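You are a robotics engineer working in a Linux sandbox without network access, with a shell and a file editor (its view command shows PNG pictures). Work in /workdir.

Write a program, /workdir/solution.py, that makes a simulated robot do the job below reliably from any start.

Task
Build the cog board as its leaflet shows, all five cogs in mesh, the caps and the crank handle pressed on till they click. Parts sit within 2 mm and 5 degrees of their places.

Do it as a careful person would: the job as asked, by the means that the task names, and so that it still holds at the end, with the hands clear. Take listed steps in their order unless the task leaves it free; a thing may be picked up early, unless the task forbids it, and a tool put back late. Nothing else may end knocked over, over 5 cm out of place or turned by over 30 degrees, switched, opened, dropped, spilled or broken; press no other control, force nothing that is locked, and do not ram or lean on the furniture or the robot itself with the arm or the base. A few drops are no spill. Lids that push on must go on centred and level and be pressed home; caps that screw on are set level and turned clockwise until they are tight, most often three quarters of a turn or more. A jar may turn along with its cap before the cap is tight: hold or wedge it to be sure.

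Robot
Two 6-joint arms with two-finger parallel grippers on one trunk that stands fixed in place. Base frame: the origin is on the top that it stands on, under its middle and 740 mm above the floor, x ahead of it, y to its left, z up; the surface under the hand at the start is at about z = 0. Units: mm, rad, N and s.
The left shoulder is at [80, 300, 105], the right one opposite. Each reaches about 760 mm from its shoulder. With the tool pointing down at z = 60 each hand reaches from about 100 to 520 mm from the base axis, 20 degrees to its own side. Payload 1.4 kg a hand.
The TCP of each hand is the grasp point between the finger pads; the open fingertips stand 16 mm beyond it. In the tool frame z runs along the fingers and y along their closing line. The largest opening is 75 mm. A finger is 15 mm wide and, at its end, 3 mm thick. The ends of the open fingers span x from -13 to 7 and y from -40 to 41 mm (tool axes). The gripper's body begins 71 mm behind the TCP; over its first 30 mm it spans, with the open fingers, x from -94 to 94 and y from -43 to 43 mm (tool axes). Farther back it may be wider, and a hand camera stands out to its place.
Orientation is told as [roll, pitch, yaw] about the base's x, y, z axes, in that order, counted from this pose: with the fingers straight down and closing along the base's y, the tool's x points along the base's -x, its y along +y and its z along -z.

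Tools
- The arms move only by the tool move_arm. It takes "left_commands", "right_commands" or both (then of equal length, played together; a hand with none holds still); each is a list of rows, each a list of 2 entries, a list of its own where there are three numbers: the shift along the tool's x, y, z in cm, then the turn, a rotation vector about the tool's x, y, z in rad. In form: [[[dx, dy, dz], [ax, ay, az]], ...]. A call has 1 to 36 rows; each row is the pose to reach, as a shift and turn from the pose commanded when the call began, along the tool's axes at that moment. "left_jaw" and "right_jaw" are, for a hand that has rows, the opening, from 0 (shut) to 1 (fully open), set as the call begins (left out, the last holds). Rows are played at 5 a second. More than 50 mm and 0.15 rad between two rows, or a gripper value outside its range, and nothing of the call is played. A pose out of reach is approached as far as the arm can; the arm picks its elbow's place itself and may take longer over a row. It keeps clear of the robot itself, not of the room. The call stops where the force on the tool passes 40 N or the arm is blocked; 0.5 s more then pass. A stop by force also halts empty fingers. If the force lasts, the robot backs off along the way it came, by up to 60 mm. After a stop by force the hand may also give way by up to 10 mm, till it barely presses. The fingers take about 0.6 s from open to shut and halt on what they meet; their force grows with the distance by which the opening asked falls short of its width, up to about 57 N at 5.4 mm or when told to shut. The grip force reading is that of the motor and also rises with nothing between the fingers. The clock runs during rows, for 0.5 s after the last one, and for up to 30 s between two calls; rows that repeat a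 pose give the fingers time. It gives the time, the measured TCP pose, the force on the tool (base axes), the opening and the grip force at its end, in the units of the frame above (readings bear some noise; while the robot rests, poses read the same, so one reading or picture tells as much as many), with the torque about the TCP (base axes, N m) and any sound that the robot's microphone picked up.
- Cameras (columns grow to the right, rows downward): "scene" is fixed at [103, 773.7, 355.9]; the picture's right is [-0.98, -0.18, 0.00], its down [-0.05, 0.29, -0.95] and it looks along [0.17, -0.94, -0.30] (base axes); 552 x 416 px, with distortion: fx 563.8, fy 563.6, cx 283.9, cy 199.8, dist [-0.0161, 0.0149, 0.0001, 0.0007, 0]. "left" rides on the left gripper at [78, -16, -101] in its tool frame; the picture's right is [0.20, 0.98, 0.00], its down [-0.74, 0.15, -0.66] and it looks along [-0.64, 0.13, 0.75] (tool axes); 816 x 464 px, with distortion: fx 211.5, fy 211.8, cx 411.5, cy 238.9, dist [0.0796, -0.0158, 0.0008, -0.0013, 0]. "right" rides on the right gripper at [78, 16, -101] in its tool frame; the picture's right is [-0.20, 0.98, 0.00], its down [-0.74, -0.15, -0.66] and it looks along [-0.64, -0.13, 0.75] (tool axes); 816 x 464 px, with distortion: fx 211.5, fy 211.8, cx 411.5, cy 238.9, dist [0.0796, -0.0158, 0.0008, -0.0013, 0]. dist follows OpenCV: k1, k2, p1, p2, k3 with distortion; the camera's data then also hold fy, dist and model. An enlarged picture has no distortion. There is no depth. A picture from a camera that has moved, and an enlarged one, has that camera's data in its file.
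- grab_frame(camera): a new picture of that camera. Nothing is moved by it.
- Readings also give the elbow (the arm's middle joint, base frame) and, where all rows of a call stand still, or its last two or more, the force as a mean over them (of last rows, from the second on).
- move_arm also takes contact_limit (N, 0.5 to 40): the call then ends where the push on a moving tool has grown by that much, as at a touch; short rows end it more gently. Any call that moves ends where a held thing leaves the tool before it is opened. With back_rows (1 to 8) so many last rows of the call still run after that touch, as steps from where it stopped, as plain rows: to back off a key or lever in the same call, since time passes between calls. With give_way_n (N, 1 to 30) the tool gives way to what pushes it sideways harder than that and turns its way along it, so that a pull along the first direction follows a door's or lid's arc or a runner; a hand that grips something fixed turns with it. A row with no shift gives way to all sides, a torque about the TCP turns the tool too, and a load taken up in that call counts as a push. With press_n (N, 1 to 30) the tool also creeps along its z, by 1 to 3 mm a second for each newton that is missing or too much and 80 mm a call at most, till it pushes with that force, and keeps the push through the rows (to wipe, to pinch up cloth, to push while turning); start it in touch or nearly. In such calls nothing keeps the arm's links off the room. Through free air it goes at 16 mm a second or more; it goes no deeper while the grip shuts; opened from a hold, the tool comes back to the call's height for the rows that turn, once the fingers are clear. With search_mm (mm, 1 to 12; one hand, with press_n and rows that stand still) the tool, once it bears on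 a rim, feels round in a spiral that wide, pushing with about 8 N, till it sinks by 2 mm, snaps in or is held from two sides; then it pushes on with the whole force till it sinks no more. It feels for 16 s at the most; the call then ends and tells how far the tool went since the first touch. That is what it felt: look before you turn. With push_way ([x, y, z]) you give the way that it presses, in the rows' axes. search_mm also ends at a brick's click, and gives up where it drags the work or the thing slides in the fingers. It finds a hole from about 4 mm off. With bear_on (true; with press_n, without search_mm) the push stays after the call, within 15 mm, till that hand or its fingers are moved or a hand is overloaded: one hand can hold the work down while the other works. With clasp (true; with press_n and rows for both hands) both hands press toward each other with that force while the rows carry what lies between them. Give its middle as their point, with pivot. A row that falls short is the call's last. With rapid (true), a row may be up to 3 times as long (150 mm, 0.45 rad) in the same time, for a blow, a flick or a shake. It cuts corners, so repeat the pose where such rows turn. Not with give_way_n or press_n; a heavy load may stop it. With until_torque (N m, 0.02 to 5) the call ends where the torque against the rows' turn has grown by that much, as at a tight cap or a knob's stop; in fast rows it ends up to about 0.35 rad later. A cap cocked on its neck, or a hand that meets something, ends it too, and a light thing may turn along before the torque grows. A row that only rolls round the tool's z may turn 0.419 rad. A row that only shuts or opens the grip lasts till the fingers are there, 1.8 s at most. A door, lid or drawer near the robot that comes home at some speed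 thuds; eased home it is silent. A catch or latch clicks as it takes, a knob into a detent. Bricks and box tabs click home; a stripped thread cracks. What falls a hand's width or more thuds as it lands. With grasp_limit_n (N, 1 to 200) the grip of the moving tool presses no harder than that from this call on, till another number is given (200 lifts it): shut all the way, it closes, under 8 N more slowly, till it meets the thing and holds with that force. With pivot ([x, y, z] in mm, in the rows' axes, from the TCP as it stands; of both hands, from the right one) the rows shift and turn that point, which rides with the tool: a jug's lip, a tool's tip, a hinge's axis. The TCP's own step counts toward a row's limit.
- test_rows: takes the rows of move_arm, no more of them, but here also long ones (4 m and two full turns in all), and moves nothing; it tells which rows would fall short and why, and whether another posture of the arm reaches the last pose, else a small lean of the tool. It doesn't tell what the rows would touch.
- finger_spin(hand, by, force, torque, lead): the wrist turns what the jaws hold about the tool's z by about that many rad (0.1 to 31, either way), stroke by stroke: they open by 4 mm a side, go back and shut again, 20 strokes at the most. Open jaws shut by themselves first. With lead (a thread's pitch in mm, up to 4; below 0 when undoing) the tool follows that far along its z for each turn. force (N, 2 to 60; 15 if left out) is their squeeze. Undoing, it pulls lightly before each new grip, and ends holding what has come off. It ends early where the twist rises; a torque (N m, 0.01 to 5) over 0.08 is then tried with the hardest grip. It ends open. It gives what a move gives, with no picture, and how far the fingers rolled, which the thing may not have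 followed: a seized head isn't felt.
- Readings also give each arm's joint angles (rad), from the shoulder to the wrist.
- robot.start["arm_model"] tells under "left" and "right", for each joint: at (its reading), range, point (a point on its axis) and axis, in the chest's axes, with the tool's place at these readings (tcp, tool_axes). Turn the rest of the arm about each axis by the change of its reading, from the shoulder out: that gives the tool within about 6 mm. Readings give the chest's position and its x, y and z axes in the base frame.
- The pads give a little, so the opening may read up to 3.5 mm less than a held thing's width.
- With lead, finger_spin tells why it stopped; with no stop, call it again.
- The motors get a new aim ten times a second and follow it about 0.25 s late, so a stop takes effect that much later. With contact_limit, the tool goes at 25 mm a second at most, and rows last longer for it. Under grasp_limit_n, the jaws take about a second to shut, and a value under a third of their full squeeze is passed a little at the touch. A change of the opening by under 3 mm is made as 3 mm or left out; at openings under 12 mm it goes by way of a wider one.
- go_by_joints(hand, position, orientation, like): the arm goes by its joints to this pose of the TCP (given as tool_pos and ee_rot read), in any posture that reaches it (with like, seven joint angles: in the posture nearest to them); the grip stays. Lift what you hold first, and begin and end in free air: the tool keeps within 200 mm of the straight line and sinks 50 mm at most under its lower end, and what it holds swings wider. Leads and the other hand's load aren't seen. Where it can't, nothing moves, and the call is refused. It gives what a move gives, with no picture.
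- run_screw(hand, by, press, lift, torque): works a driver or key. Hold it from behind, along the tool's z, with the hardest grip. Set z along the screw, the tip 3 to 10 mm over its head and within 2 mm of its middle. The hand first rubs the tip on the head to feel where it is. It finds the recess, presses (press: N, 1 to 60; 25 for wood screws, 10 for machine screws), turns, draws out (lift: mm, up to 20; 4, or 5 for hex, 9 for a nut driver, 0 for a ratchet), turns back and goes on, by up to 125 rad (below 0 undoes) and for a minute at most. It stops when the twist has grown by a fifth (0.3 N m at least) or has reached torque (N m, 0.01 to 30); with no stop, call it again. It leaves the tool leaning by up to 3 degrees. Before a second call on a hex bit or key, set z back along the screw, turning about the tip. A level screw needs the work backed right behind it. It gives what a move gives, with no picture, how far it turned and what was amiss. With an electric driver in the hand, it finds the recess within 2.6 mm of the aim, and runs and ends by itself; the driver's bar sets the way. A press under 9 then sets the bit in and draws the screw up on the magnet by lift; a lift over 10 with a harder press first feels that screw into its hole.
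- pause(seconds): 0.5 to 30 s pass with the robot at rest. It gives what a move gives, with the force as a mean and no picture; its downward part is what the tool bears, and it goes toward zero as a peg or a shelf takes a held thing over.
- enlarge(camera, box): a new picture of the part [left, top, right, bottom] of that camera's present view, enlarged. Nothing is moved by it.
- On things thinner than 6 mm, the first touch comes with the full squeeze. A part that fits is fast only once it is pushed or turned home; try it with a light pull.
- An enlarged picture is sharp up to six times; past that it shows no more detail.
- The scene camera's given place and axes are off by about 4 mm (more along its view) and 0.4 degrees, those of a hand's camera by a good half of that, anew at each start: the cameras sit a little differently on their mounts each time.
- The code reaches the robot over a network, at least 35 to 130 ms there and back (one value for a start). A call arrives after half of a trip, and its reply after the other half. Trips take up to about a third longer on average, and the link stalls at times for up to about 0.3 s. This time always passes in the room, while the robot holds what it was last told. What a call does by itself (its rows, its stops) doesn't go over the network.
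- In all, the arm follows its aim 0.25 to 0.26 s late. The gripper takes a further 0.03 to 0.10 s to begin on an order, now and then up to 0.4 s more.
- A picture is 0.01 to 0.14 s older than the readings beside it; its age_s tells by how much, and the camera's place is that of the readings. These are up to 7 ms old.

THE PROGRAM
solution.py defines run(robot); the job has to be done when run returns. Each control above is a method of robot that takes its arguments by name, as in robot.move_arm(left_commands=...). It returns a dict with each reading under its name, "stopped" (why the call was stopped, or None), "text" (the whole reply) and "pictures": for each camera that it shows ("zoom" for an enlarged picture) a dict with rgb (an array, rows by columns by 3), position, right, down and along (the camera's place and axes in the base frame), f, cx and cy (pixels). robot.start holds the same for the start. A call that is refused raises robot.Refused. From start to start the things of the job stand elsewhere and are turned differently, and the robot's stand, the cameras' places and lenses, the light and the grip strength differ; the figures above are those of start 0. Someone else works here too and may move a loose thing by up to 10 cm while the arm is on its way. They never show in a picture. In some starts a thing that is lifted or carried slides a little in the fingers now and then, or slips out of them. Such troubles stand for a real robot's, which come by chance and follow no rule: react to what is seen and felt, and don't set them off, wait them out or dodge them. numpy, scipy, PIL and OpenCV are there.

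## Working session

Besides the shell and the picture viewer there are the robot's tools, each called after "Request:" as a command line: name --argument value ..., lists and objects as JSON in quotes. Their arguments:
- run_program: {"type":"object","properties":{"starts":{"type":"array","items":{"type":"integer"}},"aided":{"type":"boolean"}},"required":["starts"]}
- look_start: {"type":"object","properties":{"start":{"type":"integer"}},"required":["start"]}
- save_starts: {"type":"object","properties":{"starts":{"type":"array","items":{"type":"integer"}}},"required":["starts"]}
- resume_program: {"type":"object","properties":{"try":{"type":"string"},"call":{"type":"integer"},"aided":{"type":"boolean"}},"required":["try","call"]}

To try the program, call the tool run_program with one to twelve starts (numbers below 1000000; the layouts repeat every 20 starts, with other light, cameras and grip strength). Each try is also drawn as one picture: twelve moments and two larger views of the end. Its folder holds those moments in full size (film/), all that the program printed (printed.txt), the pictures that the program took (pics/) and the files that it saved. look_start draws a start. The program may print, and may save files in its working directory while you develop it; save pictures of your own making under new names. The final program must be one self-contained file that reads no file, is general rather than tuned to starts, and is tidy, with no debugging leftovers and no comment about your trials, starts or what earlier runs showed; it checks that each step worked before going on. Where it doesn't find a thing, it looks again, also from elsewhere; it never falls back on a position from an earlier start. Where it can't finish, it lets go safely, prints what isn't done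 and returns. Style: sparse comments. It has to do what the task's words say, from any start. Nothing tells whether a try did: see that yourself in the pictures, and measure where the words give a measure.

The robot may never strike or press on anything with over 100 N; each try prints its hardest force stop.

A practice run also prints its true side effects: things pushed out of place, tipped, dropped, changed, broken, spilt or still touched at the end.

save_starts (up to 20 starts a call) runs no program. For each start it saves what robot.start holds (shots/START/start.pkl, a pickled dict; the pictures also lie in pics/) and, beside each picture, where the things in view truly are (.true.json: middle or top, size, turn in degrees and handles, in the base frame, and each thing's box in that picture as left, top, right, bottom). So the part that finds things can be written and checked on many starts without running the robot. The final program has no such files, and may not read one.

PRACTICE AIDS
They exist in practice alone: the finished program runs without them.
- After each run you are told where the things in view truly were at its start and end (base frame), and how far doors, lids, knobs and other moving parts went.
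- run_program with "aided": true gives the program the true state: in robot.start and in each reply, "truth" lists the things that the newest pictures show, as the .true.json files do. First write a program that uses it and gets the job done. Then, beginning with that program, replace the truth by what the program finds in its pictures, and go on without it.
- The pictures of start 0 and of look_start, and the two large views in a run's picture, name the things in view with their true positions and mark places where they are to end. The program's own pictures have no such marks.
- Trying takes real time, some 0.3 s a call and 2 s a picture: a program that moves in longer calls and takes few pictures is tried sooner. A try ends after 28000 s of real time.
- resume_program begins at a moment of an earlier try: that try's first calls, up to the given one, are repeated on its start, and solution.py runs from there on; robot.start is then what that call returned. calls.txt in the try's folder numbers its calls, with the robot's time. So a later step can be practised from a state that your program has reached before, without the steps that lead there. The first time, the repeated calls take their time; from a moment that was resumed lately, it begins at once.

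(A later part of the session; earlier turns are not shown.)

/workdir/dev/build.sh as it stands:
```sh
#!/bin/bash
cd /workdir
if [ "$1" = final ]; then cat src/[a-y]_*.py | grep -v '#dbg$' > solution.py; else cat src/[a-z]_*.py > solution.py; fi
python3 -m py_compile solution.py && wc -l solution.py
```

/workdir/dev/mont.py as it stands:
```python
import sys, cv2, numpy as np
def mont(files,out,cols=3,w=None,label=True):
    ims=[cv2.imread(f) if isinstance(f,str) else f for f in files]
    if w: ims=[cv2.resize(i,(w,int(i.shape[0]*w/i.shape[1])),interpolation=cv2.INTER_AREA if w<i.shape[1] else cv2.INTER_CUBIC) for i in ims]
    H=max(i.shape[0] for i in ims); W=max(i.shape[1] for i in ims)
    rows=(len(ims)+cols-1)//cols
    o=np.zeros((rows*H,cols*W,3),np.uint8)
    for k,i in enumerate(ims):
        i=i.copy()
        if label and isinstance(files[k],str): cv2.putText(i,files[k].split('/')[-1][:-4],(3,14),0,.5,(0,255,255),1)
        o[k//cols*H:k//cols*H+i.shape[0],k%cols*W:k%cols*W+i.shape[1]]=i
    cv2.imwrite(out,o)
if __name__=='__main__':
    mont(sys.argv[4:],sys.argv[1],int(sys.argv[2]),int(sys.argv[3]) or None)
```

Request:
run_program --starts '[7247,7268,7289,7310,7331,7352,7373]'

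```text
start 7247: the program ran to its end; ended at 450 s after 348 calls; force stops 0; side effects: none; picture: runs/039_start7247/film.png
truly, at the start (base frame, mm): cog board middle [290.0, -130.0, 29.0], turned -90.0 degrees; red cog middle [275.0, 150.0, 17.0], turned 142.0 degrees; blue cog middle [405.0, 145.0, 17.0], turned 68.0 degrees; green cog middle [275.0, -488.0, 17.0], turned -81.0 degrees; orange cog middle [362.0, -410.0, 17.0], turned -7.0 degrees; white peg cap middle [250.0, 237.0, 13.0], turned -90.0 degrees; white peg cap middle [310.0, 237.0, 13.0], turned -90.0 degrees; white peg cap middle [370.0, 237.0, 13.0], turned -90.0 degrees; white peg cap middle [360.0, -500.0, 13.0], turned -91.0 degrees; white peg cap middle [445.0, -406.0, 13.0], turned -91.0 degrees; purple crank handle middle [443.0, -496.0, 27.0], turned -91.0 degrees; big cog tray middle [340.0, 175.0, 6.0], turned -90.0 degrees; small cog tray middle [356.0, -450.0, 6.0], turned -91.0 degrees; cog board leaflet middle [603.0, 17.0, 133.0], turned -88.0 degrees
truly, at the end (base frame, mm): cog board middle [290.0, -130.0, 29.0], turned -90.0 degrees; red cog middle [281.0, -39.0, 34.0], turned -90.0 degrees; yellow cog middle [310.0, -93.0, 34.0], turned -164.0 degrees; blue cog middle [282.0, -141.0, 34.0], turned 47.0 degrees; green cog middle [314.0, -193.0, 34.0], turned -78.0 degrees; orange cog middle [286.0, -241.0, 34.0], turned 40.0 degrees; white peg cap middle [281.0, -39.0, 57.0], turned -131.0 degrees; white peg cap middle [310.0, -93.0, 57.0], turned -130.0 degrees; white peg cap middle [282.0, -141.0, 57.0], turned -140.0 degrees; white peg cap middle [286.0, -242.0, 57.0], turned -54.0 degrees; white peg cap middle [314.0, -193.0, 57.0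], turned -70.0 degrees; purple crank handle middle [281.0, -66.0, 56.0], turned -9.0 degrees; small cog tray middle [356.0, -450.0, 6.0], turned -91.0 degrees; big cog tray middle [340.0, 175.0, 6.0], turned -90.0 degrees
The cog board is built.

start 7268: the program ran to its end; ended at 465 s after 412 calls; force stops 0; side effects: none; picture: runs/039_start7268/film.png
truly, at the start (base frame, mm): cog board middle [240.0, 70.0, 29.0], turned -90.0 degrees; red cog middle [225.0, 350.0, 17.0], turned 142.0 degrees; yellow cog middle [221.0, -192.0, 17.0], turned -160.0 degrees; blue cog middle [355.0, 345.0, 17.0], turned 68.0 degrees; green cog middle [217.0, -282.0, 17.0], turned -86.0 degrees; orange cog middle [310.0, -211.0, 17.0], turned -12.0 degrees; white peg cap middle [200.0, 437.0, 13.0], turned -90.0 degrees; white peg cap middle [260.0, 437.0, 13.0], turned -90.0 degrees; white peg cap middle [320.0, 437.0, 13.0], turned -90.0 degrees; white peg cap middle [301.0, -301.0, 13.0], turned -96.0 degrees; white peg cap middle [393.0, -215.0, 13.0], turned -96.0 degrees; purple crank handle middle [384.0, -304.0, 27.0], turned -96.0 degrees; small cog tray middle [301.0, -251.0, 6.0], turned -96.0 degrees; big cog tray middle [290.0, 375.0, 6.0], turned -90.0 degrees; cog board leaflet middle [540.0, 172.0, 133.0], turned -91.0 degrees
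truly, at the end (base frame, mm): cog board middle [240.0, 70.0, 29.0], turned -90.0 degrees; red cog middle [231.0, 160.0, 34.0], turned -90.0 degrees; yellow cog middle [259.0, 107.0, 34.0], turned -73.0 degrees; blue cog middle [232.0, 59.0, 34.0], turned -5.0 degrees; green cog middle [264.0, 7.0, 34.0], turned 30.0 degrees; orange cog middle [236.0, -42.0, 34.0], turned 40.0 degrees; white peg cap middle [231.0, 161.0, 57.0], turned -179.0 degrees; white peg cap middle [232.0, 59.0, 57.0], turned -172.0 degrees; white peg cap middle [260.0, 107.0, 57.0], turned -162.0 degrees; white peg cap middle [236.0, -42.0, 57.0], turned -38.0 degrees; white peg cap middle [264.0, 7.0, 57.0], turned -44.0 degrees; purple crank handle middle [231.0, 134.0, 56.0], turned -21.0 degrees; big cog tray middle [290.0, 375.0, 6.0], turned -90.0 degrees; small cog tray middle [301.0, -251.0, 6.0], turned -96.0 degrees; cog board leaflet middle [540.0, 172.0, 133.0], turned -91.0 degrees
The cog board is built.

start 7289: the program ran to its end; ended at 488 s after 543 calls; force stops 0; side effects: none; picture: runs/039_start7289/film.png
truly, at the start (base frame, mm): cog board middle [290.0, -30.0, 29.0], turned -90.0 degrees; red cog middle [275.0, 250.0, 17.0], turned 142.0 degrees; yellow cog middle [155.0, -332.0, 13.0], turned 143.0 degrees; blue cog middle [405.0, 245.0, 17.0], turned 68.0 degrees; green cog middle [270.0, -376.0, 17.0], turned -81.0 degrees; orange cog middle [357.0, -298.0, 17.0], turned -7.0 degrees; white peg cap middle [250.0, 337.0, 13.0], turned -90.0 degrees; white peg cap middle [310.0, 337.0, 13.0], turned -90.0 degrees; white peg cap middle [370.0, 337.0, 13.0], turned -90.0 degrees; white peg cap middle [355.0, -388.0, 13.0], turned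 -91.0 degrees; white peg cap middle [440.0, -295.0, 13.0], turned -91.0 degrees; purple crank handle middle [438.0, -385.0, 27.0], turned -91.0 degrees; big cog tray middle [340.0, 275.0, 6.0], turned -90.0 degrees; small cog tray middle [351.0, -338.0, 6.0], turned -91.0 degrees; cog board leaflet middle [605.0, 135.0, 133.0], turned -90.0 degrees
truly, at the end (base frame, mm): cog board middle [291.0, -29.0, 29.0], turned -90.0 degrees; red cog middle [281.0, 61.0, 34.0], turned -90.0 degrees; yellow cog middle [310.0, 8.0, 34.0], turned -76.0 degrees; blue cog middle [282.0, -41.0, 34.0], turned 22.0 degrees; green cog middle [315.0, -92.0, 34.0], turned 28.0 degrees; orange cog middle [286.0, -141.0, 34.0], turned 41.0 degrees; white peg cap middle [282.0, -41.0, 57.0], turned -159.0 degrees; white peg cap middle [282.0, 62.0, 57.0], turned -148.0 degrees; white peg cap middle [310.0, 8.0, 57.0], turned -141.0 degrees; white peg cap middle [286.0, -141.0, 57.0], turned -40.0 degrees; white peg cap middle [314.0, -93.0, 57.0], turned -51.0 degrees; purple crank handle middle [282.0, 35.0, 56.0], turned -10.0 degrees; small cog tray middle [351.0, -338.0, 6.0], turned -91.0 degrees; big cog tray middle [340.0, 275.0, 6.0], turned -90.0 degrees
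the yellow cog is not between the fingers
The cog board is built.

start 7310: the program ran to its end; ended at 465 s after 383 calls; force stops 0; side effects: none; picture: runs/039_start7310/film.png
truly, at the start (base frame, mm): cog board middle [290.0, 20.0, 29.0], turned -90.0 degrees; red cog middle [275.0, 300.0, 17.0], turned 142.0 degrees; yellow cog middle [138.0, -244.0, 13.0], turned 91.0 degrees; blue cog middle [405.0, 295.0, 17.0], turned 68.0 degrees; green cog middle [254.0, -288.0, 17.0], turned 85.0 degrees; orange cog middle [355.0, -265.0, 17.0], turned -6.0 degrees; white peg cap middle [250.0, 387.0, 13.0], turned -90.0 degrees; white peg cap middle [310.0, 387.0, 13.0], turned -90.0 degrees; white peg cap middle [370.0, 387.0, 13.0], turned -90.0 degrees; white peg cap middle [355.0, -355.0, 13.0], turned -90.0 degrees; white peg cap middle [438.0, -260.0, 13.0], turned -90.0 degrees; purple crank handle middle [438.0, -350.0, 27.0], turned -90.0 degrees; small cog tray middle [350.0, -305.0, 6.0], turned -90.0 degrees; big cog tray middle [340.0, 325.0, 6.0], turned -90.0 degrees; cog board leaflet middle [588.0, 153.0, 133.0], turned -91.0 degrees
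truly, at the end (base frame, mm): cog board middle [290.0, 20.0, 29.0], turned -90.0 degrees; red cog middle [281.0, 111.0, 34.0], turned -91.0 degrees; yellow cog middle [309.0, 57.0, 34.0], turned 151.0 degrees; blue cog middle [281.0, 9.0, 34.0], turned 21.0 degrees; green cog middle [314.0, -43.0, 34.0], turned -151.0 degrees; orange cog middle [286.0, -92.0, 34.0], turned 40.0 degrees; white peg cap middle [282.0, 9.0, 57.0], turned -171.0 degrees; white peg cap middle [310.0, 57.0, 57.0], turned -151.0 degrees; white peg cap middle [281.0, 111.0, 57.0], turned -148.0 degrees; white peg cap middle [286.0, -92.0, 57.0], turned -31.0 degrees; purple crank handle middle [280.0, 84.0, 56.0], turned -11.0 degrees; big cog tray middle [340.0, 325.0, 6.0], turned -90.0 degrees; small cog tray middle [350.0, -305.0, 6.0], turned -90.0 degrees; cog board leaflet middle [588.0, 153.0, 133.0], turned -91.0 degrees
The cog board is built.

start 7331: the program ran to its end; ended at 468 s after 407 calls; force stops 0; side effects: none; picture: runs/039_start7331/film.png
truly, at the start (base frame, mm): cog board middle [290.0, -30.0, 29.0], turned -90.0 degrees; red cog middle [275.0, 250.0, 17.0], turned 142.0 degrees; yellow cog middle [162.0, -350.0, 13.0], turned 109.0 degrees; blue cog middle [405.0, 245.0, 17.0], turned 68.0 degrees; green cog middle [280.0, -296.0, 17.0], turned -127.0 degrees; orange cog middle [376.0, -293.0, 17.0], turned -12.0 degrees; white peg cap middle [250.0, 337.0, 13.0], turned -90.0 degrees; white peg cap middle [310.0, 337.0, 13.0], turned -90.0 degrees; white peg cap middle [370.0, 337.0, 13.0], turned -90.0 degrees; white peg cap middle [367.0, -382.0, 13.0], turned -96.0 degrees; white peg cap middle [459.0, -296.0, 13.0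], turned -96.0 degrees; purple crank handle middle [450.0, -386.0, 27.0], turned -96.0 degrees; big cog tray middle [340.0, 275.0, 6.0], turned -90.0 degrees; small cog tray middle [367.0, -332.0, 6.0], turned -96.0 degrees; cog board leaflet middle [597.0, 79.0, 133.0], turned -91.0 degrees
truly, at the end (base frame, mm): cog board middle [290.0, -30.0, 29.0], turned -90.0 degrees; red cog middle [281.0, 61.0, 34.0], turned -91.0 degrees; yellow cog middle [310.0, 8.0, 34.0], turned 107.0 degrees; blue cog middle [282.0, -41.0, 34.0], turned 20.0 degrees; green cog middle [314.0, -93.0, 34.0], turned -5.0 degrees; orange cog middle [285.0, -142.0, 34.0], turned 39.0 degrees; white peg cap middle [282.0, -41.0, 57.0], turned -180.0 degrees; white peg cap middle [281.0, 61.0, 57.0], turned -149.0 degrees; white peg cap middle [310.0, 7.0, 57.0], turned -139.0 degrees; white peg cap middle [314.0, -93.0, 57.0], turned -56.0 degrees; purple crank handle middle [280.0, 34.0, 56.0], turned -16.0 degrees; small cog tray middle [367.0, -332.0, 6.0], turned -96.0 degrees; big cog tray middle [340.0, 275.0, 6.0], turned -90.0 degrees
The cog board is built.

start 7352: the program ran to its end; ended at 454 s after 378 calls; force stops 0; side effects: none; picture: runs/039_start7352/film.png
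truly, at the start (base frame, mm): cog board middle [290.0, -130.0, 29.0], turned -90.0 degrees; red cog middle [275.0, 150.0, 17.0], turned 142.0 degrees; yellow cog middle [127.0, -404.0, 13.0], turned 144.0 degrees; blue cog middle [405.0, 145.0, 17.0], turned 68.0 degrees; green cog middle [272.0, -479.0, 17.0], turned -86.0 degrees; orange cog middle [365.0, -408.0, 17.0], turned -12.0 degrees; white peg cap middle [250.0, 237.0, 13.0], turned -90.0 degrees; white peg cap middle [310.0, 237.0, 13.0], turned -90.0 degrees; white peg cap middle [370.0, 237.0, 13.0], turned -90.0 degrees; white peg cap middle [355.0, -498.0, 13.0], turned -96.0 degrees; white peg cap middle [448.0, -412.0, 13.0], turned -96.0 degrees; purple crank handle middle [438.0, -502.0, 27.0], turned -96.0 degrees; big cog tray middle [340.0, 175.0, 6.0], turned -90.0 degrees; small cog tray middle [356.0, -448.0, 6.0], turned -96.0 degrees; cog board leaflet middle [607.0, -9.0, 133.0], turned -92.0 degrees
truly, at the end (base frame, mm): cog board middle [290.0, -130.0, 29.0], turned -90.0 degrees; red cog middle [281.0, -40.0, 34.0], turned -91.0 degrees; yellow cog middle [309.0, -93.0, 34.0], turned -73.0 degrees; blue cog middle [282.0, -141.0, 34.0], turned 47.0 degrees; green cog middle [314.0, -193.0, 34.0], turned -80.0 degrees; orange cog middle [285.0, -242.0, 34.0], turned 40.0 degrees; white peg cap middle [282.0, -141.0, 57.0], turned -149.0 degrees; white peg cap middle [281.0, -39.0, 57.0], turned -132.0 degrees; white peg cap middle [310.0, -93.0, 57.0], turned -131.0 degrees; white peg cap middle [286.0, -242.0, 57.0], turned -56.0 degrees; white peg cap middle [314.0, -193.0, 57.0], turned -76.0 degrees; purple crank handle middle [281.0, -66.0, 56.0], turned 85.0 degrees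; small cog tray middle [356.0, -448.0, 6.0], turned -96.0 degrees; big cog tray middle [340.0, 175.0, 6.0], turned -90.0 degrees
The cog board is built.

start 7373: the program ran to its end; ended at 414 s after 334 calls; force stops 0; side effects: none; picture: runs/039_start7373/film.png
truly, at the start (base frame, mm): cog board middle [290.0, -30.0, 29.0], turned -90.0 degrees; red cog middle [275.0, 250.0, 17.0], turned 142.0 degrees; yellow cog middle [188.0, -309.0, 13.0], turned -108.0 degrees; blue cog middle [405.0, 245.0, 17.0], turned 68.0 degrees; green cog middle [271.0, -352.0, 17.0], turned -80.0 degrees; orange cog middle [356.0, -272.0, 17.0], turned -6.0 degrees; white peg cap middle [250.0, 337.0, 13.0], turned -90.0 degrees; white peg cap middle [310.0, 337.0, 13.0], turned -90.0 degrees; white peg cap middle [370.0, 337.0, 13.0], turned -90.0 degrees; white peg cap middle [356.0, -362.0, 13.0], turned -90.0 degrees; white peg cap middle [439.0, -268.0, 13.0], turned -90.0 degrees; purple crank handle middle [439.0, -358.0, 27.0], turned -90.0 degrees; big cog tray middle [340.0, 275.0, 6.0], turned -90.0 degrees; small cog tray middle [351.0, -312.0, 6.0], turned -90.0 degrees; cog board leaflet middle [599.0, 82.0, 133.0], turned -92.0 degrees
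truly, at the end (base frame, mm): cog board middle [290.0, -30.0, 29.0], turned -90.0 degrees; red cog middle [281.0, 61.0, 34.0], turned -91.0 degrees; yellow cog middle [310.0, 7.0, 34.0], turned 16.0 degrees; blue cog middle [282.0, -41.0, 34.0], turned 21.0 degrees; green cog middle [314.0, -93.0, 34.0], turned 30.0 degrees; orange cog middle [286.0, -141.0, 34.0], turned 40.0 degrees; white peg cap middle [282.0, -41.0, 57.0], turned -162.0 degrees; white peg cap middle [281.0, 61.0, 57.0], turned -151.0 degrees; white peg cap middle [310.0, 7.0, 57.0], turned -141.0 degrees; white peg cap middle [286.0, -142.0, 57.0], turned -38.0 degrees; white peg cap middle [314.0, -93.0, 57.0], turned -50.0 degrees; purple crank handle middle [280.0, 34.0, 56.0], turned -13.0 degrees; small cog tray middle [351.0, -312.0, 6.0], turned -90.0 degrees; big cog tray middle [340.0, 275.0, 6.0], turned -90.0 degrees
The cog board is built.
```

```bash
cd /workdir/dev; F=""; for r in 038_start7163 039_start7310 039_start7331; do ls ../runs/$r/pics/*.png | tail -6; F="$F $(ls ../runs/$r/pics/*_left.png ../runs/$r/pics/*_right.png | sort | tail -2)"; done; python3 mont.py m.png 2 816 $F
```

```text
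../runs/038_start7163/pics/371_zoom.png
../runs/038_start7163/pics/373_zoom.png
../runs/038_start7163/pics/378_left.png
../runs/038_start7163/pics/379_zoom.png
../runs/038_start7163/pics/381_left.png
../runs/038_start7163/pics/382_zoom.png
../runs/039_start7310/pics/396_zoom.png
../runs/039_start7310/pics/398_zoom.png
../runs/039_start7310/pics/403_right.png
../runs/039_start7310/pics/404_zoom.png
../runs/039_start7310/pics/407_right.png
../runs/039_start7310/pics/408_zoom.png
../runs/039_start7331/pics/419_zoom.png
../runs/039_start7331/pics/421_zoom.png
../runs/039_start7331/pics/428_right.png
../runs/039_start7331/pics/429_zoom.png
../runs/039_start7331/pics/431_right.png
../runs/039_start7331/pics/432_zoom.png
```

View /workdir/dev/m.png

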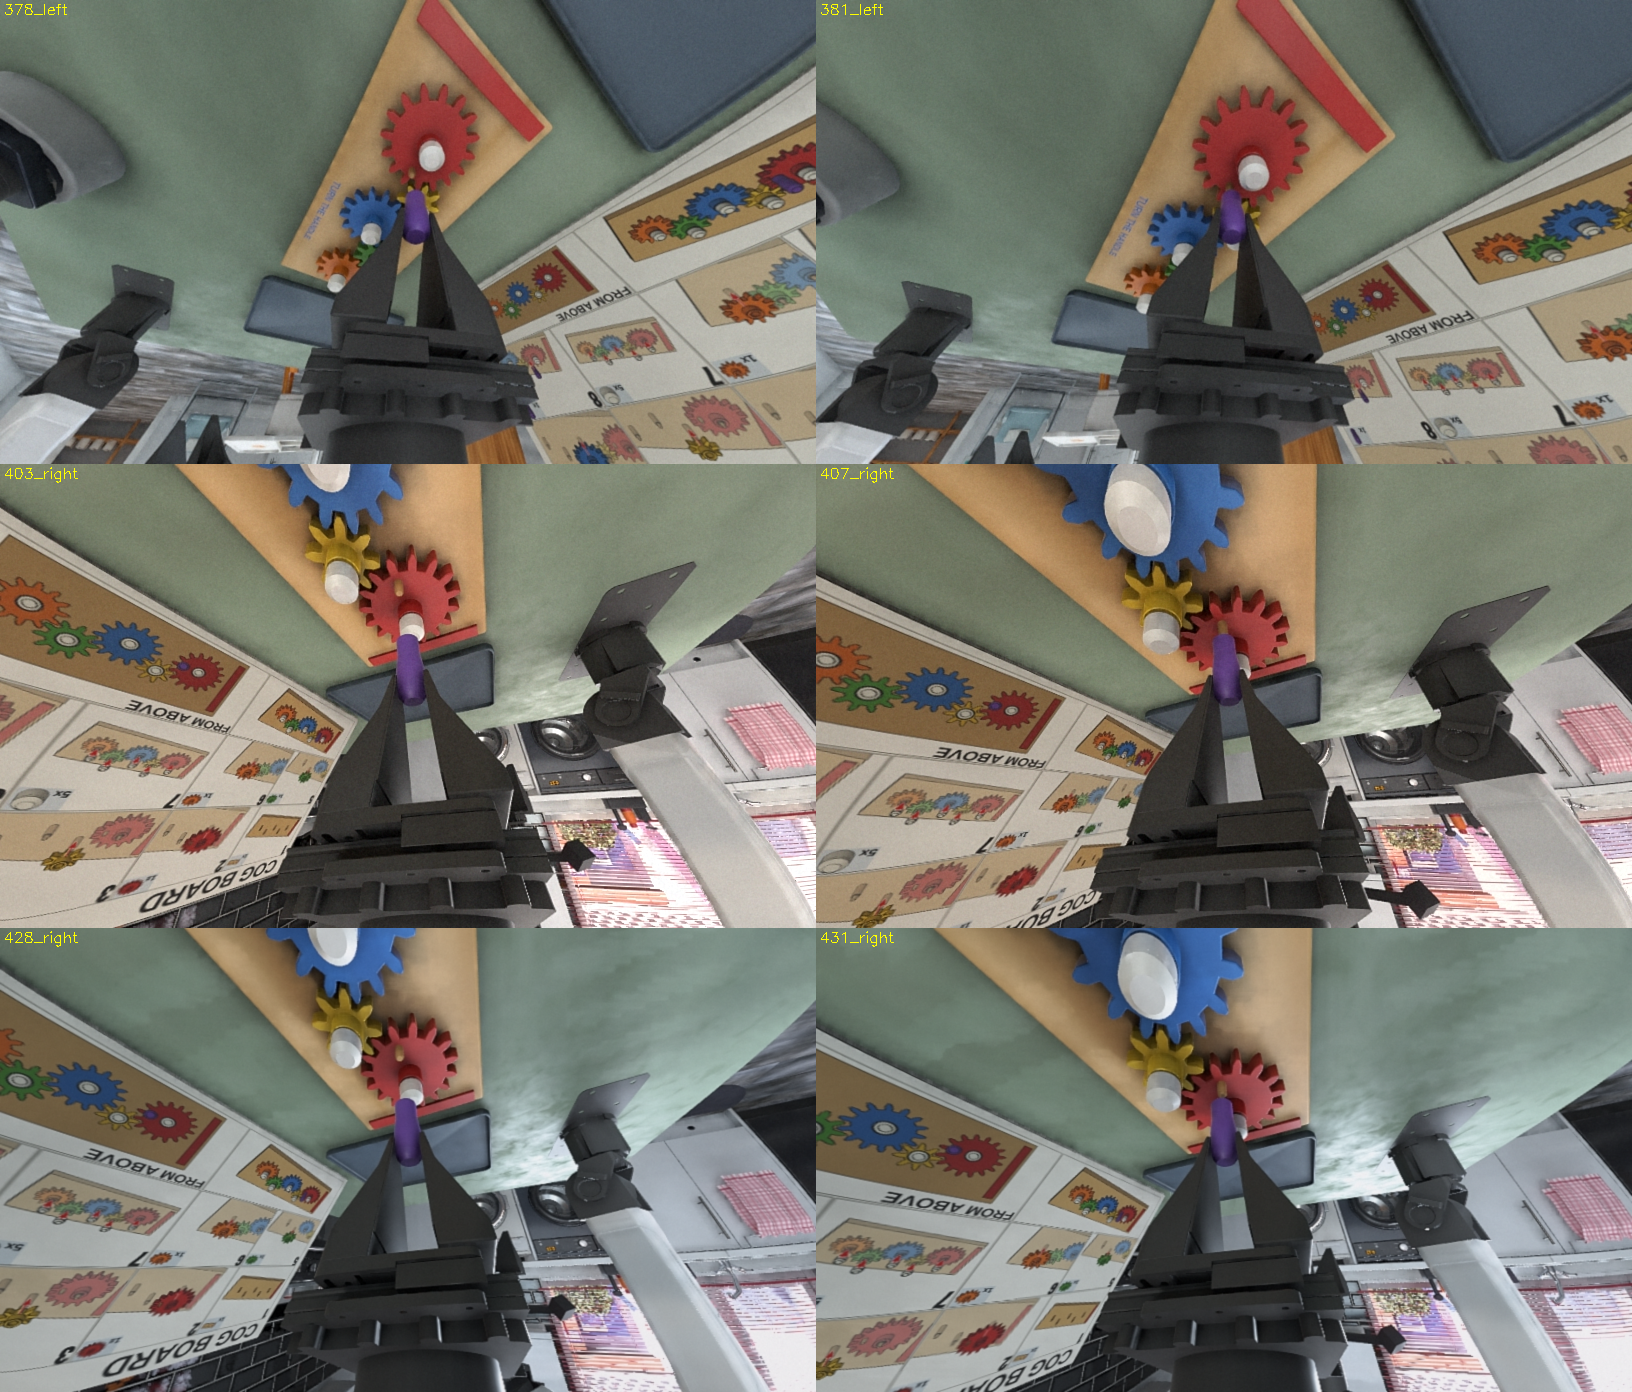

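Request:
run_program --starts '[7394,7415,7436,7457,7478,7499]'

```text
start 7394: the program ran to its end; ended at 443 s after 377 calls; force stops 0; side effects: none; picture: runs/040_start7394/film.png
truly, at the start (base frame, mm): cog board middle [290.0, -30.0, 29.0], turned -90.0 degrees; red cog middle [275.0, 250.0, 17.0], turned 142.0 degrees; yellow cog middle [278.0, -294.0, 17.0], turned -150.0 degrees; blue cog middle [405.0, 245.0, 17.0], turned 68.0 degrees; green cog middle [167.0, -309.0, 13.0], turned 99.0 degrees; orange cog middle [369.0, -297.0, 17.0], turned -2.0 degrees; white peg cap middle [250.0, 337.0, 13.0], turned -90.0 degrees; white peg cap middle [310.0, 337.0, 13.0], turned -90.0 degrees; white peg cap middle [370.0, 337.0, 13.0], turned -90.0 degrees; white peg cap middle [375.0, -387.0, 13.0], turned -86.0 degrees; white peg cap middle [451.0, -287.0, 13.0], turned -86.0 degrees; purple crank handle middle [458.0, -376.0, 27.0], turned -86.0 degrees; big cog tray middle [340.0, 275.0, 6.0], turned -90.0 degrees; small cog tray middle [367.0, -338.0, 6.0], turned -86.0 degrees; cog board leaflet middle [596.0, 71.0, 133.0], turned -89.0 degrees
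truly, at the end (base frame, mm): cog board middle [290.0, -30.0, 29.0], turned -90.0 degrees; red cog middle [281.0, 61.0, 34.0], turned -91.0 degrees; yellow cog middle [310.0, 7.0, 34.0], turned -28.0 degrees; blue cog middle [281.0, -41.0, 34.0], turned 21.0 degrees; green cog middle [314.0, -93.0, 34.0], turned 102.0 degrees; orange cog middle [286.0, -141.0, 34.0], turned 39.0 degrees; white peg cap middle [310.0, 7.0, 57.0], turned -162.0 degrees; white peg cap middle [281.0, 61.0, 57.0], turned -150.0 degrees; white peg cap middle [282.0, -41.0, 57.0], turned -152.0 degrees; white peg cap middle [314.0, -93.0, 57.0], turned -47.0 degrees; purple crank handle middle [280.0, 34.0, 56.0], turned -7.0 degrees; small cog tray middle [367.0, -338.0, 6.0], turned -86.0 degrees; big cog tray middle [340.0, 275.0, 6.0], turned -90.0 degrees
The cog board is built.

start 7415: the program ran to its end; ended at 456 s after 371 calls; force stops 0; side effects: none; picture: runs/040_start7415/film.png
truly, at the start (base frame, mm): cog board middle [290.0, 20.0, 29.0], turned -90.0 degrees; red cog middle [275.0, 300.0, 17.0], turned 142.0 degrees; yellow cog middle [282.0, -335.0, 17.0], turned 86.0 degrees; blue cog middle [405.0, 295.0, 17.0], turned 68.0 degrees; orange cog middle [365.0, -237.0, 17.0], turned -5.0 degrees; white peg cap middle [250.0, 387.0, 13.0], turned -90.0 degrees; white peg cap middle [310.0, 387.0, 13.0], turned -90.0 degrees; white peg cap middle [370.0, 387.0, 13.0], turned -90.0 degrees; white peg cap middle [367.0, -327.0, 13.0], turned -89.0 degrees; white peg cap middle [448.0, -230.0, 13.0], turned -89.0 degrees; purple crank handle middle [450.0, -320.0, 27.0], turned -89.0 degrees; small cog tray middle [361.0, -277.0, 6.0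], turned -89.0 degrees; big cog tray middle [340.0, 325.0, 6.0], turned -90.0 degrees; cog board leaflet middle [588.0, 125.0, 133.0], turned -91.0 degrees
truly, at the end (base frame, mm): cog board middle [290.0, 20.0, 29.0], turned -90.0 degrees; red cog middle [281.0, 111.0, 34.0], turned -90.0 degrees; yellow cog middle [310.0, 58.0, 34.0], turned -164.0 degrees; blue cog middle [281.0, 9.0, 34.0], turned 21.0 degrees; green cog middle [314.0, -43.0, 34.0], turned -112.0 degrees; orange cog middle [287.0, -91.0, 34.0], turned 38.0 degrees; white peg cap middle [281.0, 111.0, 57.0], turned -161.0 degrees; white peg cap middle [310.0, 57.0, 57.0], turned -150.0 degrees; white peg cap middle [282.0, 9.0, 57.0], turned -158.0 degrees; white peg cap middle [286.0, -92.0, 57.0], turned -50.0 degrees; white peg cap middle [314.0, -43.0, 57.0], turned -48.0 degrees; purple crank handle middle [281.0, 84.0, 56.0], turned -11.0 degrees; big cog tray middle [340.0, 325.0, 6.0], turned -90.0 degrees; small cog tray middle [361.0, -277.0, 6.0], turned -89.0 degrees
The cog board is built.

start 7436: the program ran to its end; ended at 419 s after 337 calls; force stops 0; side effects: none; picture: runs/040_start7436/film.png
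truly, at the start (base frame, mm): cog board middle [290.0, -80.0, 29.0], turned -90.0 degrees; red cog middle [275.0, 200.0, 17.0], turned 142.0 degrees; yellow cog middle [255.0, -330.0, 17.0], turned -154.0 degrees; blue cog middle [405.0, 195.0, 17.0], turned 68.0 degrees; green cog middle [238.0, -446.0, 17.0], turned -39.0 degrees; orange cog middle [345.0, -340.0, 17.0], turned -6.0 degrees; white peg cap middle [250.0, 287.0, 13.0], turned -90.0 degrees; white peg cap middle [310.0, 287.0, 13.0], turned -90.0 degrees; white peg cap middle [370.0, 287.0, 13.0], turned -90.0 degrees; white peg cap middle [345.0, -430.0, 13.0], turned -90.0 degrees; white peg cap middle [428.0, -335.0, 13.0], turned -90.0 degrees; purple crank handle middle [428.0, -425.0, 27.0], turned -90.0 degrees; big cog tray middle [340.0, 225.0, 6.0], turned -90.0 degrees; small cog tray middle [340.0, -380.0, 6.0], turned -90.0 degrees; cog board leaflet middle [599.0, 26.0, 133.0], turned -87.0 degrees
truly, at the end (base frame, mm): cog board middle [290.0, -80.0, 29.0], turned -90.0 degrees; red cog middle [280.0, 11.0, 34.0], turned -91.0 degrees; yellow cog middle [310.0, -43.0, 34.0], turned -30.0 degrees; blue cog middle [281.0, -91.0, 34.0], turned 21.0 degrees; green cog middle [313.0, -143.0, 34.0], turned 101.0 degrees; orange cog middle [285.0, -192.0, 34.0], turned 41.0 degrees; white peg cap middle [310.0, -43.0, 57.0], turned -139.0 degrees; white peg cap middle [281.0, 11.0, 57.0], turned -139.0 degrees; white peg cap middle [282.0, -91.0, 57.0], turned -150.0 degrees; white peg cap middle [286.0, -192.0, 57.0], turned -39.0 degrees; white peg cap middle [314.0, -143.0, 57.0], turned -59.0 degrees; purple crank handle middle [280.0, -16.0, 56.0], turned 0.0 degrees; small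 cog tray middle [340.0, -380.0, 6.0], turned -90.0 degrees; big cog tray middle [340.0, 225.0, 6.0], turned -90.0 degrees
The cog board is built.

start 7457: the program ran to its end; ended at 546 s after 1074 calls; force stops 0; side effects: none; picture: runs/040_start7457/film.png
truly, at the start (base frame, mm): cog board middle [290.0, 20.0, 29.0], turned -90.0 degrees; red cog middle [275.0, 300.0, 17.0], turned 142.0 degrees; blue cog middle [405.0, 295.0, 17.0], turned 68.0 degrees; green cog middle [265.0, -318.0, 17.0], turned -16.0 degrees; orange cog middle [378.0, -250.0, 17.0], turned -14.0 degrees; white peg cap middle [250.0, 387.0, 13.0], turned -90.0 degrees; white peg cap middle [310.0, 387.0, 13.0], turned -90.0 degrees; white peg cap middle [370.0, 387.0, 13.0], turned -90.0 degrees; white peg cap middle [366.0, -339.0, 13.0], turned -98.0 degrees; white peg cap middle [461.0, -256.0, 13.0], turned -98.0 degrees; purple crank handle middle [449.0, -346.0, 27.0], turned -98.0 degrees; small cog tray middle [368.0, -289.0, 6.0], turned -98.0 degrees; big cog tray middle [340.0, 325.0, 6.0], turned -90.0 degrees; cog board leaflet middle [608.0, 125.0, 133.0], turned -91.0 degrees
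truly, at the end (base frame, mm): cog board middle [290.0, 20.0, 29.0], turned -90.0 degrees; red cog middle [281.0, 110.0, 34.0], turned -89.0 degrees; yellow cog middle [310.0, 57.0, 34.0], turned -28.0 degrees; blue cog middle [282.0, 8.0, 34.0], turned 20.0 degrees; green cog middle [314.0, -43.0, 34.0], turned 102.0 degrees; orange cog middle [286.0, -92.0, 34.0], turned 9.0 degrees; white peg cap middle [282.0, 9.0, 57.0], turned -171.0 degrees; white peg cap middle [281.0, 111.0, 57.0], turned -146.0 degrees; white peg cap middle [310.0, 57.0, 57.0], turned -149.0 degrees; white peg cap middle [286.0, -92.0, 57.0], turned -59.0 degrees; white peg cap middle [314.0, -43.0, 57.0], turned -50.0 degrees; purple crank handle middle [281.0, 84.0, 56.0], turned -21.0 degrees; big cog tray middle [340.0, 325.0, 6.0], turned -90.0 degrees; small cog tray middle [368.0, -289.0, 6.0], turned -98.0 degrees
the yellow cog is not between the fingers
the right arm fell short of its aim
the right arm fell short of its aim
the right arm fell short of its aim
The cog board is built.

start 7478: the program ran to its end; ended at 459 s after 364 calls; force stops 0; side effects: none; picture: runs/040_start7478/film.png
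truly, at the start (base frame, mm): cog board middle [240.0, 20.0, 29.0], turned -90.0 degrees; red cog middle [225.0, 300.0, 17.0], turned 142.0 degrees; yellow cog middle [210.0, -244.0, 17.0], turned -154.0 degrees; blue cog middle [355.0, 295.0, 17.0], turned 68.0 degrees; green cog middle [228.0, -348.0, 17.0], turned 158.0 degrees; orange cog middle [300.0, -254.0, 17.0], turned -6.0 degrees; white peg cap middle [200.0, 387.0, 13.0], turned -90.0 degrees; white peg cap middle [260.0, 387.0, 13.0], turned -90.0 degrees; white peg cap middle [320.0, 387.0, 13.0], turned -90.0 degrees; white peg cap middle [300.0, -344.0, 13.0], turned -90.0 degrees; white peg cap middle [383.0, -248.0, 13.0], turned -90.0 degrees; purple crank handle middle [383.0, -338.0, 27.0], turned -90.0 degrees; small cog tray middle [295.0, -294.0, 6.0], turned -90.0 degrees; big cog tray middle [290.0, 325.0, 6.0], turned -90.0 degrees; cog board leaflet middle [555.0, 132.0, 133.0], turned -88.0 degrees
truly, at the end (base frame, mm): cog board middle [240.0, 20.0, 29.0], turned -90.0 degrees; red cog middle [231.0, 111.0, 34.0], turned -91.0 degrees; yellow cog middle [259.0, 57.0, 34.0], turned -28.0 degrees; blue cog middle [232.0, 9.0, 34.0], turned 72.0 degrees; green cog middle [264.0, -43.0, 34.0], turned -77.0 degrees; orange cog middle [236.0, -92.0, 34.0], turned 38.0 degrees; white peg cap middle [232.0, 9.0, 57.0], turned 159.0 degrees; white peg cap middle [231.0, 111.0, 57.0], turned -171.0 degrees; white peg cap middle [260.0, 57.0, 57.0], turned -159.0 degrees; white peg cap middle [236.0, -92.0, 57.0], turned -19.0 degrees; white peg cap middle [264.0, -43.0, 57.0], turned -40.0 degrees; purple crank handle middle [230.0, 84.0, 56.0], turned -12.0 degrees; big cog tray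 middle [290.0, 325.0, 6.0], turned -90.0 degrees; small cog tray middle [295.0, -294.0, 6.0], turned -90.0 degrees; cog board leaflet middle [555.0, 132.0, 133.0], turned -88.0 degrees
the red cog is not between the fingers
The cog board is built.

start 7499: the program ran to its end; ended at 476 s after 364 calls; force stops 0; side effects: none; picture: runs/040_start7499/film.png
truly, at the start (base frame, mm): cog board middle [290.0, -230.0, 29.0], turned -90.0 degrees; red cog middle [275.0, 50.0, 17.0], turned 142.0 degrees; yellow cog middle [163.0, -495.0, 13.0], turned 155.0 degrees; blue cog middle [405.0, 45.0, 17.0], turned 68.0 degrees; green cog middle [49.0, -479.0, 13.0], turned -140.0 degrees; orange cog middle [364.0, -499.0, 17.0], turned 3.0 degrees; white peg cap middle [250.0, 137.0, 13.0], turned -90.0 degrees; white peg cap middle [310.0, 137.0, 13.0], turned -90.0 degrees; white peg cap middle [370.0, 137.0, 13.0], turned -90.0 degrees; white peg cap middle [378.0, -588.0, 13.0], turned -81.0 degrees; white peg cap middle [445.0, -481.0, 13.0], turned -81.0 degrees; purple crank handle middle [459.0, -570.0, 27.0], turned -81.0 degrees; small cog tray middle [365.0, -539.0, 6.0], turned -81.0 degrees; big cog tray middle [340.0, 75.0, 6.0], turned -90.0 degrees; cog board leaflet middle [595.0, -58.0, 133.0], turned -89.0 degrees
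truly, at the end (base frame, mm): cog board middle [290.0, -230.0, 29.0], turned -90.0 degrees; red cog middle [281.0, -140.0, 34.0], turned -90.0 degrees; yellow cog middle [309.0, -193.0, 34.0], turned -73.0 degrees; blue cog middle [281.0, -242.0, 34.0], turned 46.0 degrees; green cog middle [313.0, -293.0, 34.0], turned -78.0 degrees; orange cog middle [285.0, -341.0, 34.0], turned 10.0 degrees; white peg cap middle [281.0, -139.0, 57.0], turned -110.0 degrees; white peg cap middle [309.0, -193.0, 57.0], turned -130.0 degrees; white peg cap middle [281.0, -241.0, 57.0], turned -139.0 degrees; white peg cap middle [286.0, -342.0, 57.0], turned -51.0 degrees; white peg cap middle [314.0, -293.0, 57.0], turned 13.0 degrees; purple crank handle middle [281.0, -166.0, 56.0], turned -4.0 degrees; small cog tray middle [365.0, -539.0, 6.0], turned -81.0 degrees; big cog tray middle [340.0, 75.0, 6.0], turned -90.0 degrees
The cog board is built.
```

```bash
cd /workdir; md5sum solution.py; cp solution.py dev/final_040.py; cd runs/040_start7457; awk '{print $4}' calls.txt | sort | uniq -c; awk '{k=$4; if(k!=p){if(p!="")printf "%s-%s(%ss) %s; ", s,e,t,p; s=$1}; e=$1; t=$2; p=k} END{print ""}' calls.txt | cut -c1-3800; ls pics | grep png | sed -n 28,75p | tr '\n' ' '
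```

```text
36f8a103a840606fe17d87fd0662523a  solution.py
     68 enlarge
      6 go_by_joints
     59 grab_frame
    266 move_arm
    675 test_rows
1-1(0.8s) go_by_joints; 2-2(3.2s) move_arm; 3-3(3.9s) go_by_joints; 4-4(6.3s) move_arm; 5-5(6.3s) grab_frame; 6-6(7.8s) move_arm; 7-7(7.8s) enlarge; 8-8(12.4s) move_arm; 9-9(12.5s) grab_frame; 10-10(15.2s) move_arm; 11-11(15.3s) grab_frame; 12-12(17.4s) move_arm; 13-14(17.5s) grab_frame; 15-15(18.9s) move_arm; 16-16(19.0s) enlarge; 17-18(25.2s) move_arm; 19-19(25.2s) grab_frame; 20-20(27.8s) move_arm; 21-21(27.9s) grab_frame; 22-22(30.2s) move_arm; 23-23(30.2s) grab_frame; 24-24(34.1s) move_arm; 25-25(34.1s) grab_frame; 26-26(34.3s) enlarge; 27-27(36.3s) move_arm; 28-28(36.5s) grab_frame; 29-29(36.7s) enlarge; 30-31(45.7s) move_arm; 32-32(45.7s) grab_frame; 33-33(45.9s) enlarge; 34-34(47.9s) move_arm; 35-35(47.9s) grab_frame; 36-36(48.1s) enlarge; 37-38(56.5s) move_arm; 39-39(56.5s) grab_frame; 40-40(56.9s) test_rows; 41-42(61.4s) move_arm; 43-43(61.5s) grab_frame; 44-44(61.6s) enlarge; 45-45(61.9s) test_rows; 46-46(68.2s) move_arm; 47-47(68.3s) grab_frame; 48-48(68.5s) enlarge; 49-49(68.6s) test_rows; 50-50(70.6s) move_arm; 51-51(70.6s) enlarge; 52-55(80.9s) move_arm; 56-56(81.0s) grab_frame; 57-57(81.1s) enlarge; 58-58(83.0s) move_arm; 59-59(83.0s) grab_frame; 60-60(83.1s) enlarge; 61-69(95.5s) move_arm; 70-70(95.6s) grab_frame; 71-71(95.7s) enlarge; 72-87(96.8s) test_rows; 88-89(102.1s) move_arm; 90-90(102.1s) grab_frame; 91-91(102.3s) enlarge; 92-92(102.4s) test_rows; 93-93(104.6s) move_arm; 94-94(104.6s) enlarge; 95-96(107.3s) move_arm; 97-97(108.1s) go_by_joints; 98-98(109.9s) move_arm; 99-130(111.6s) test_rows; 131-131(114.2s) move_arm; 132-132(114.2s) grab_frame; 133-133(114.4s) enlarge; 134-218(118.8s) test_rows; 219-219(121.0s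) move_arm; 220-220(121.1s) grab_frame; 221-221(121.2s) enlarge; 222-222(121.3s) test_rows; 223-223(123.5s) move_arm; 224-224(123.5s) enlarge; 225-227(127.4s) move_arm; 228-228(128.2s) go_by_joints; 229-229(131.0s) move_arm; 230-328(136.1s) test_rows; 329-329(137.6s) move_arm; 330-330(137.7s) grab_frame; 331-331(137.9s) enlarge; 332-332(138.0s) test_rows; 333-333(140.1s) move_arm; 334-334(140.2s) enlarge; 335-337(144.1s) move_arm; 338-338(144.9s) go_by_joints; 339-339(147.7s) move_arm; 340-442(153.4s) test_rows; 443-443(155.0s) move_arm; 444-444(155.1s) grab_frame; 445-445(155.2s) enlarge; 446-446(155.3s) test_rows; 447-447(157.5s) move_arm; 448-448(157.6s) enlarge; 449-451(161.5s) move_arm; 452-452(162.2s) go_by_joints; 453-453(165.0s) move_arm; 454-777(181.7s) test_rows; 778-778(183.4s) move_arm; 779-779(183.5s) grab_frame; 780-780(183.6s) enlarge; 781-781(183.7s) test_rows; 782-782(186.3s) move_arm; 783-783(186.4s) enlarge; 784-786(195.3s) move_arm; 787-787(195.3s) grab_frame; 788-791(200.6s) test_rows; 792-792(207.8s) move_arm; 793-793(207.8s) enlarge; 794-800(224.6s) move_arm; 801-801(224.7s) grab_frame; 802-802(224.8s) enlarge; 803-803(226.9s) move_arm; 804-804(226.9s) enlarge; 805-808(234.8s) move_arm; 809-809(234.8s) grab_frame; 810-810(234.9s) enlarge; 811-811(236.9s) move_arm; 812-812(236.9s) grab_frame; 813-813(237.0s) enlarge; 814-826(253.0s) move_arm; 827-827(253.1s) grab_frame; 828-828(253.2s) enlarge; 829-829(257.6s) move_arm; 830-830(257.6s) grab_frame; 831-831(257.8s) enlarge; 832-832(259.8s) move_arm; 833-833(259.9s) enlarge; 834-839(269.3s) move_arm; 840-840(269.3s) grab_frame; 841-841(269.4s) enlarge; 842-842(271.3s) move_arm; 843-843(271.4s) grab_frame; 844-844(271.5s) enlarge; 845-853(283.6s) move_arm; 854-854(283.6s) grab_frame; 855-855(283.7s) enlarge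; 856-856(284.2s) test_rows; 857-858(290.9s) move_arm; 859-859(290.9s) grab_frame; 860-860(291.1s) enlarge; 861-861(291.2s) test_rows; 862-862(293.2s) move_arm; 863-863(293.2s) enlarge; 864-868(303.9s) move_arm; 869-869(303.9s) grab_frame; 870-870(304.0s) enlarge; 871-871(306.0s) move_arm; 872-872(306.1s) grab_frame; 873-873(306.
069_left.png 070_zoom.png 072_left.png 073_zoom.png 085_left.png 086_zoom.png 1009_left.png 1010_zoom.png 1013_zoom.png 1019_left.png 1020_zoom.png 1022_left.png 1023_zoom.png 1041_right.png 1042_zoom.png 1044_zoom.png 1049_right.png 1050_zoom.png 1053_right.png 1054_zoom.png 1066_right.png 1067_zoom.png 1069_zoom.png 106_right.png 1074_right.png 1075_zoom.png 1077_right.png 1078_zoom.png 107_zoom.png 1092_right.png 1093_zoom.png 1095_zoom.png 1101_right.png 1102_zoom.png 1104_right.png 1105_zoom.png 110_zoom.png 150_right.png 151_zoom.png 239_right.png 240_zoom.png 243_zoom.png 351_right.png 352_zoom.png 356_zoom.png 467_right.png 468_zoom.png 472_zoom.png 
```

View /workdir/runs/040_start7457/film.png

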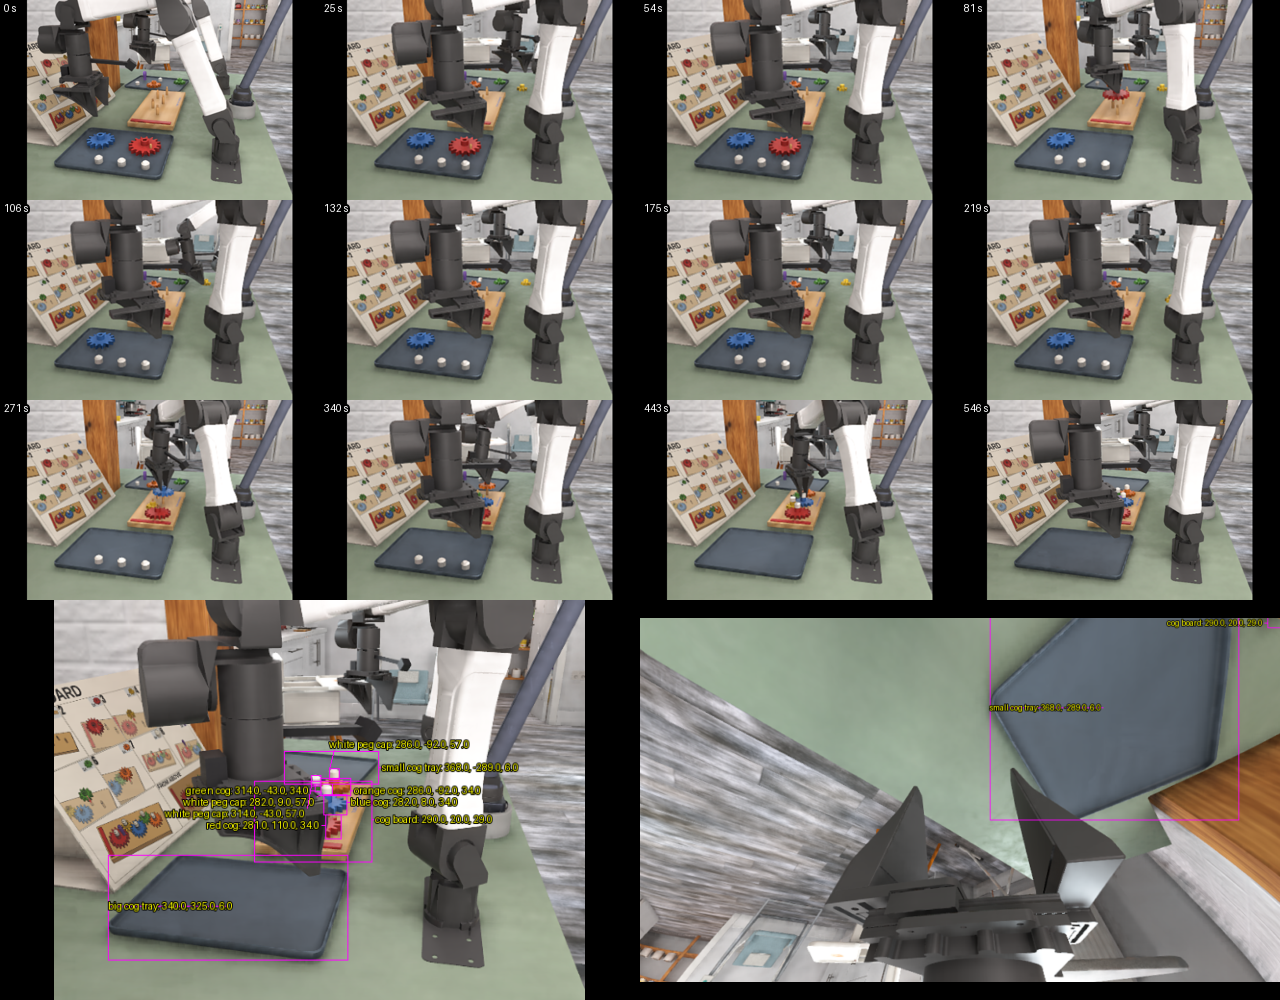

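```bash
cd /workdir/dev; P=../runs/040_start7457/pics; ls $P | grep png | sort -n | awk -F_ '$1>100 && $1<860' | tr '\n' ' '; python3 mont.py m.png 3 540 $P/106_right.png $P/110_zoom.png $P/150_right.png $P/239_right.png $P/243_zoom.png $P/356_zoom.png $P/467_right.png $P/472_zoom.png $(ls $P/8*zoom.png | head -2 | tail -1); ./build.sh
```

```text
106_right.png 107_zoom.png 110_zoom.png 150_right.png 151_zoom.png 239_right.png 240_zoom.png 243_zoom.png 351_right.png 352_zoom.png 356_zoom.png 467_right.png 468_zoom.png 472_zoom.png 805_right.png 806_zoom.png 810_zoom.png 815_right.png 822_zoom.png 831_left.png 832_zoom.png 834_zoom.png 840_left.png 841_zoom.png 843_left.png 844_zoom.png 859_left.png 1960 solution.py
```

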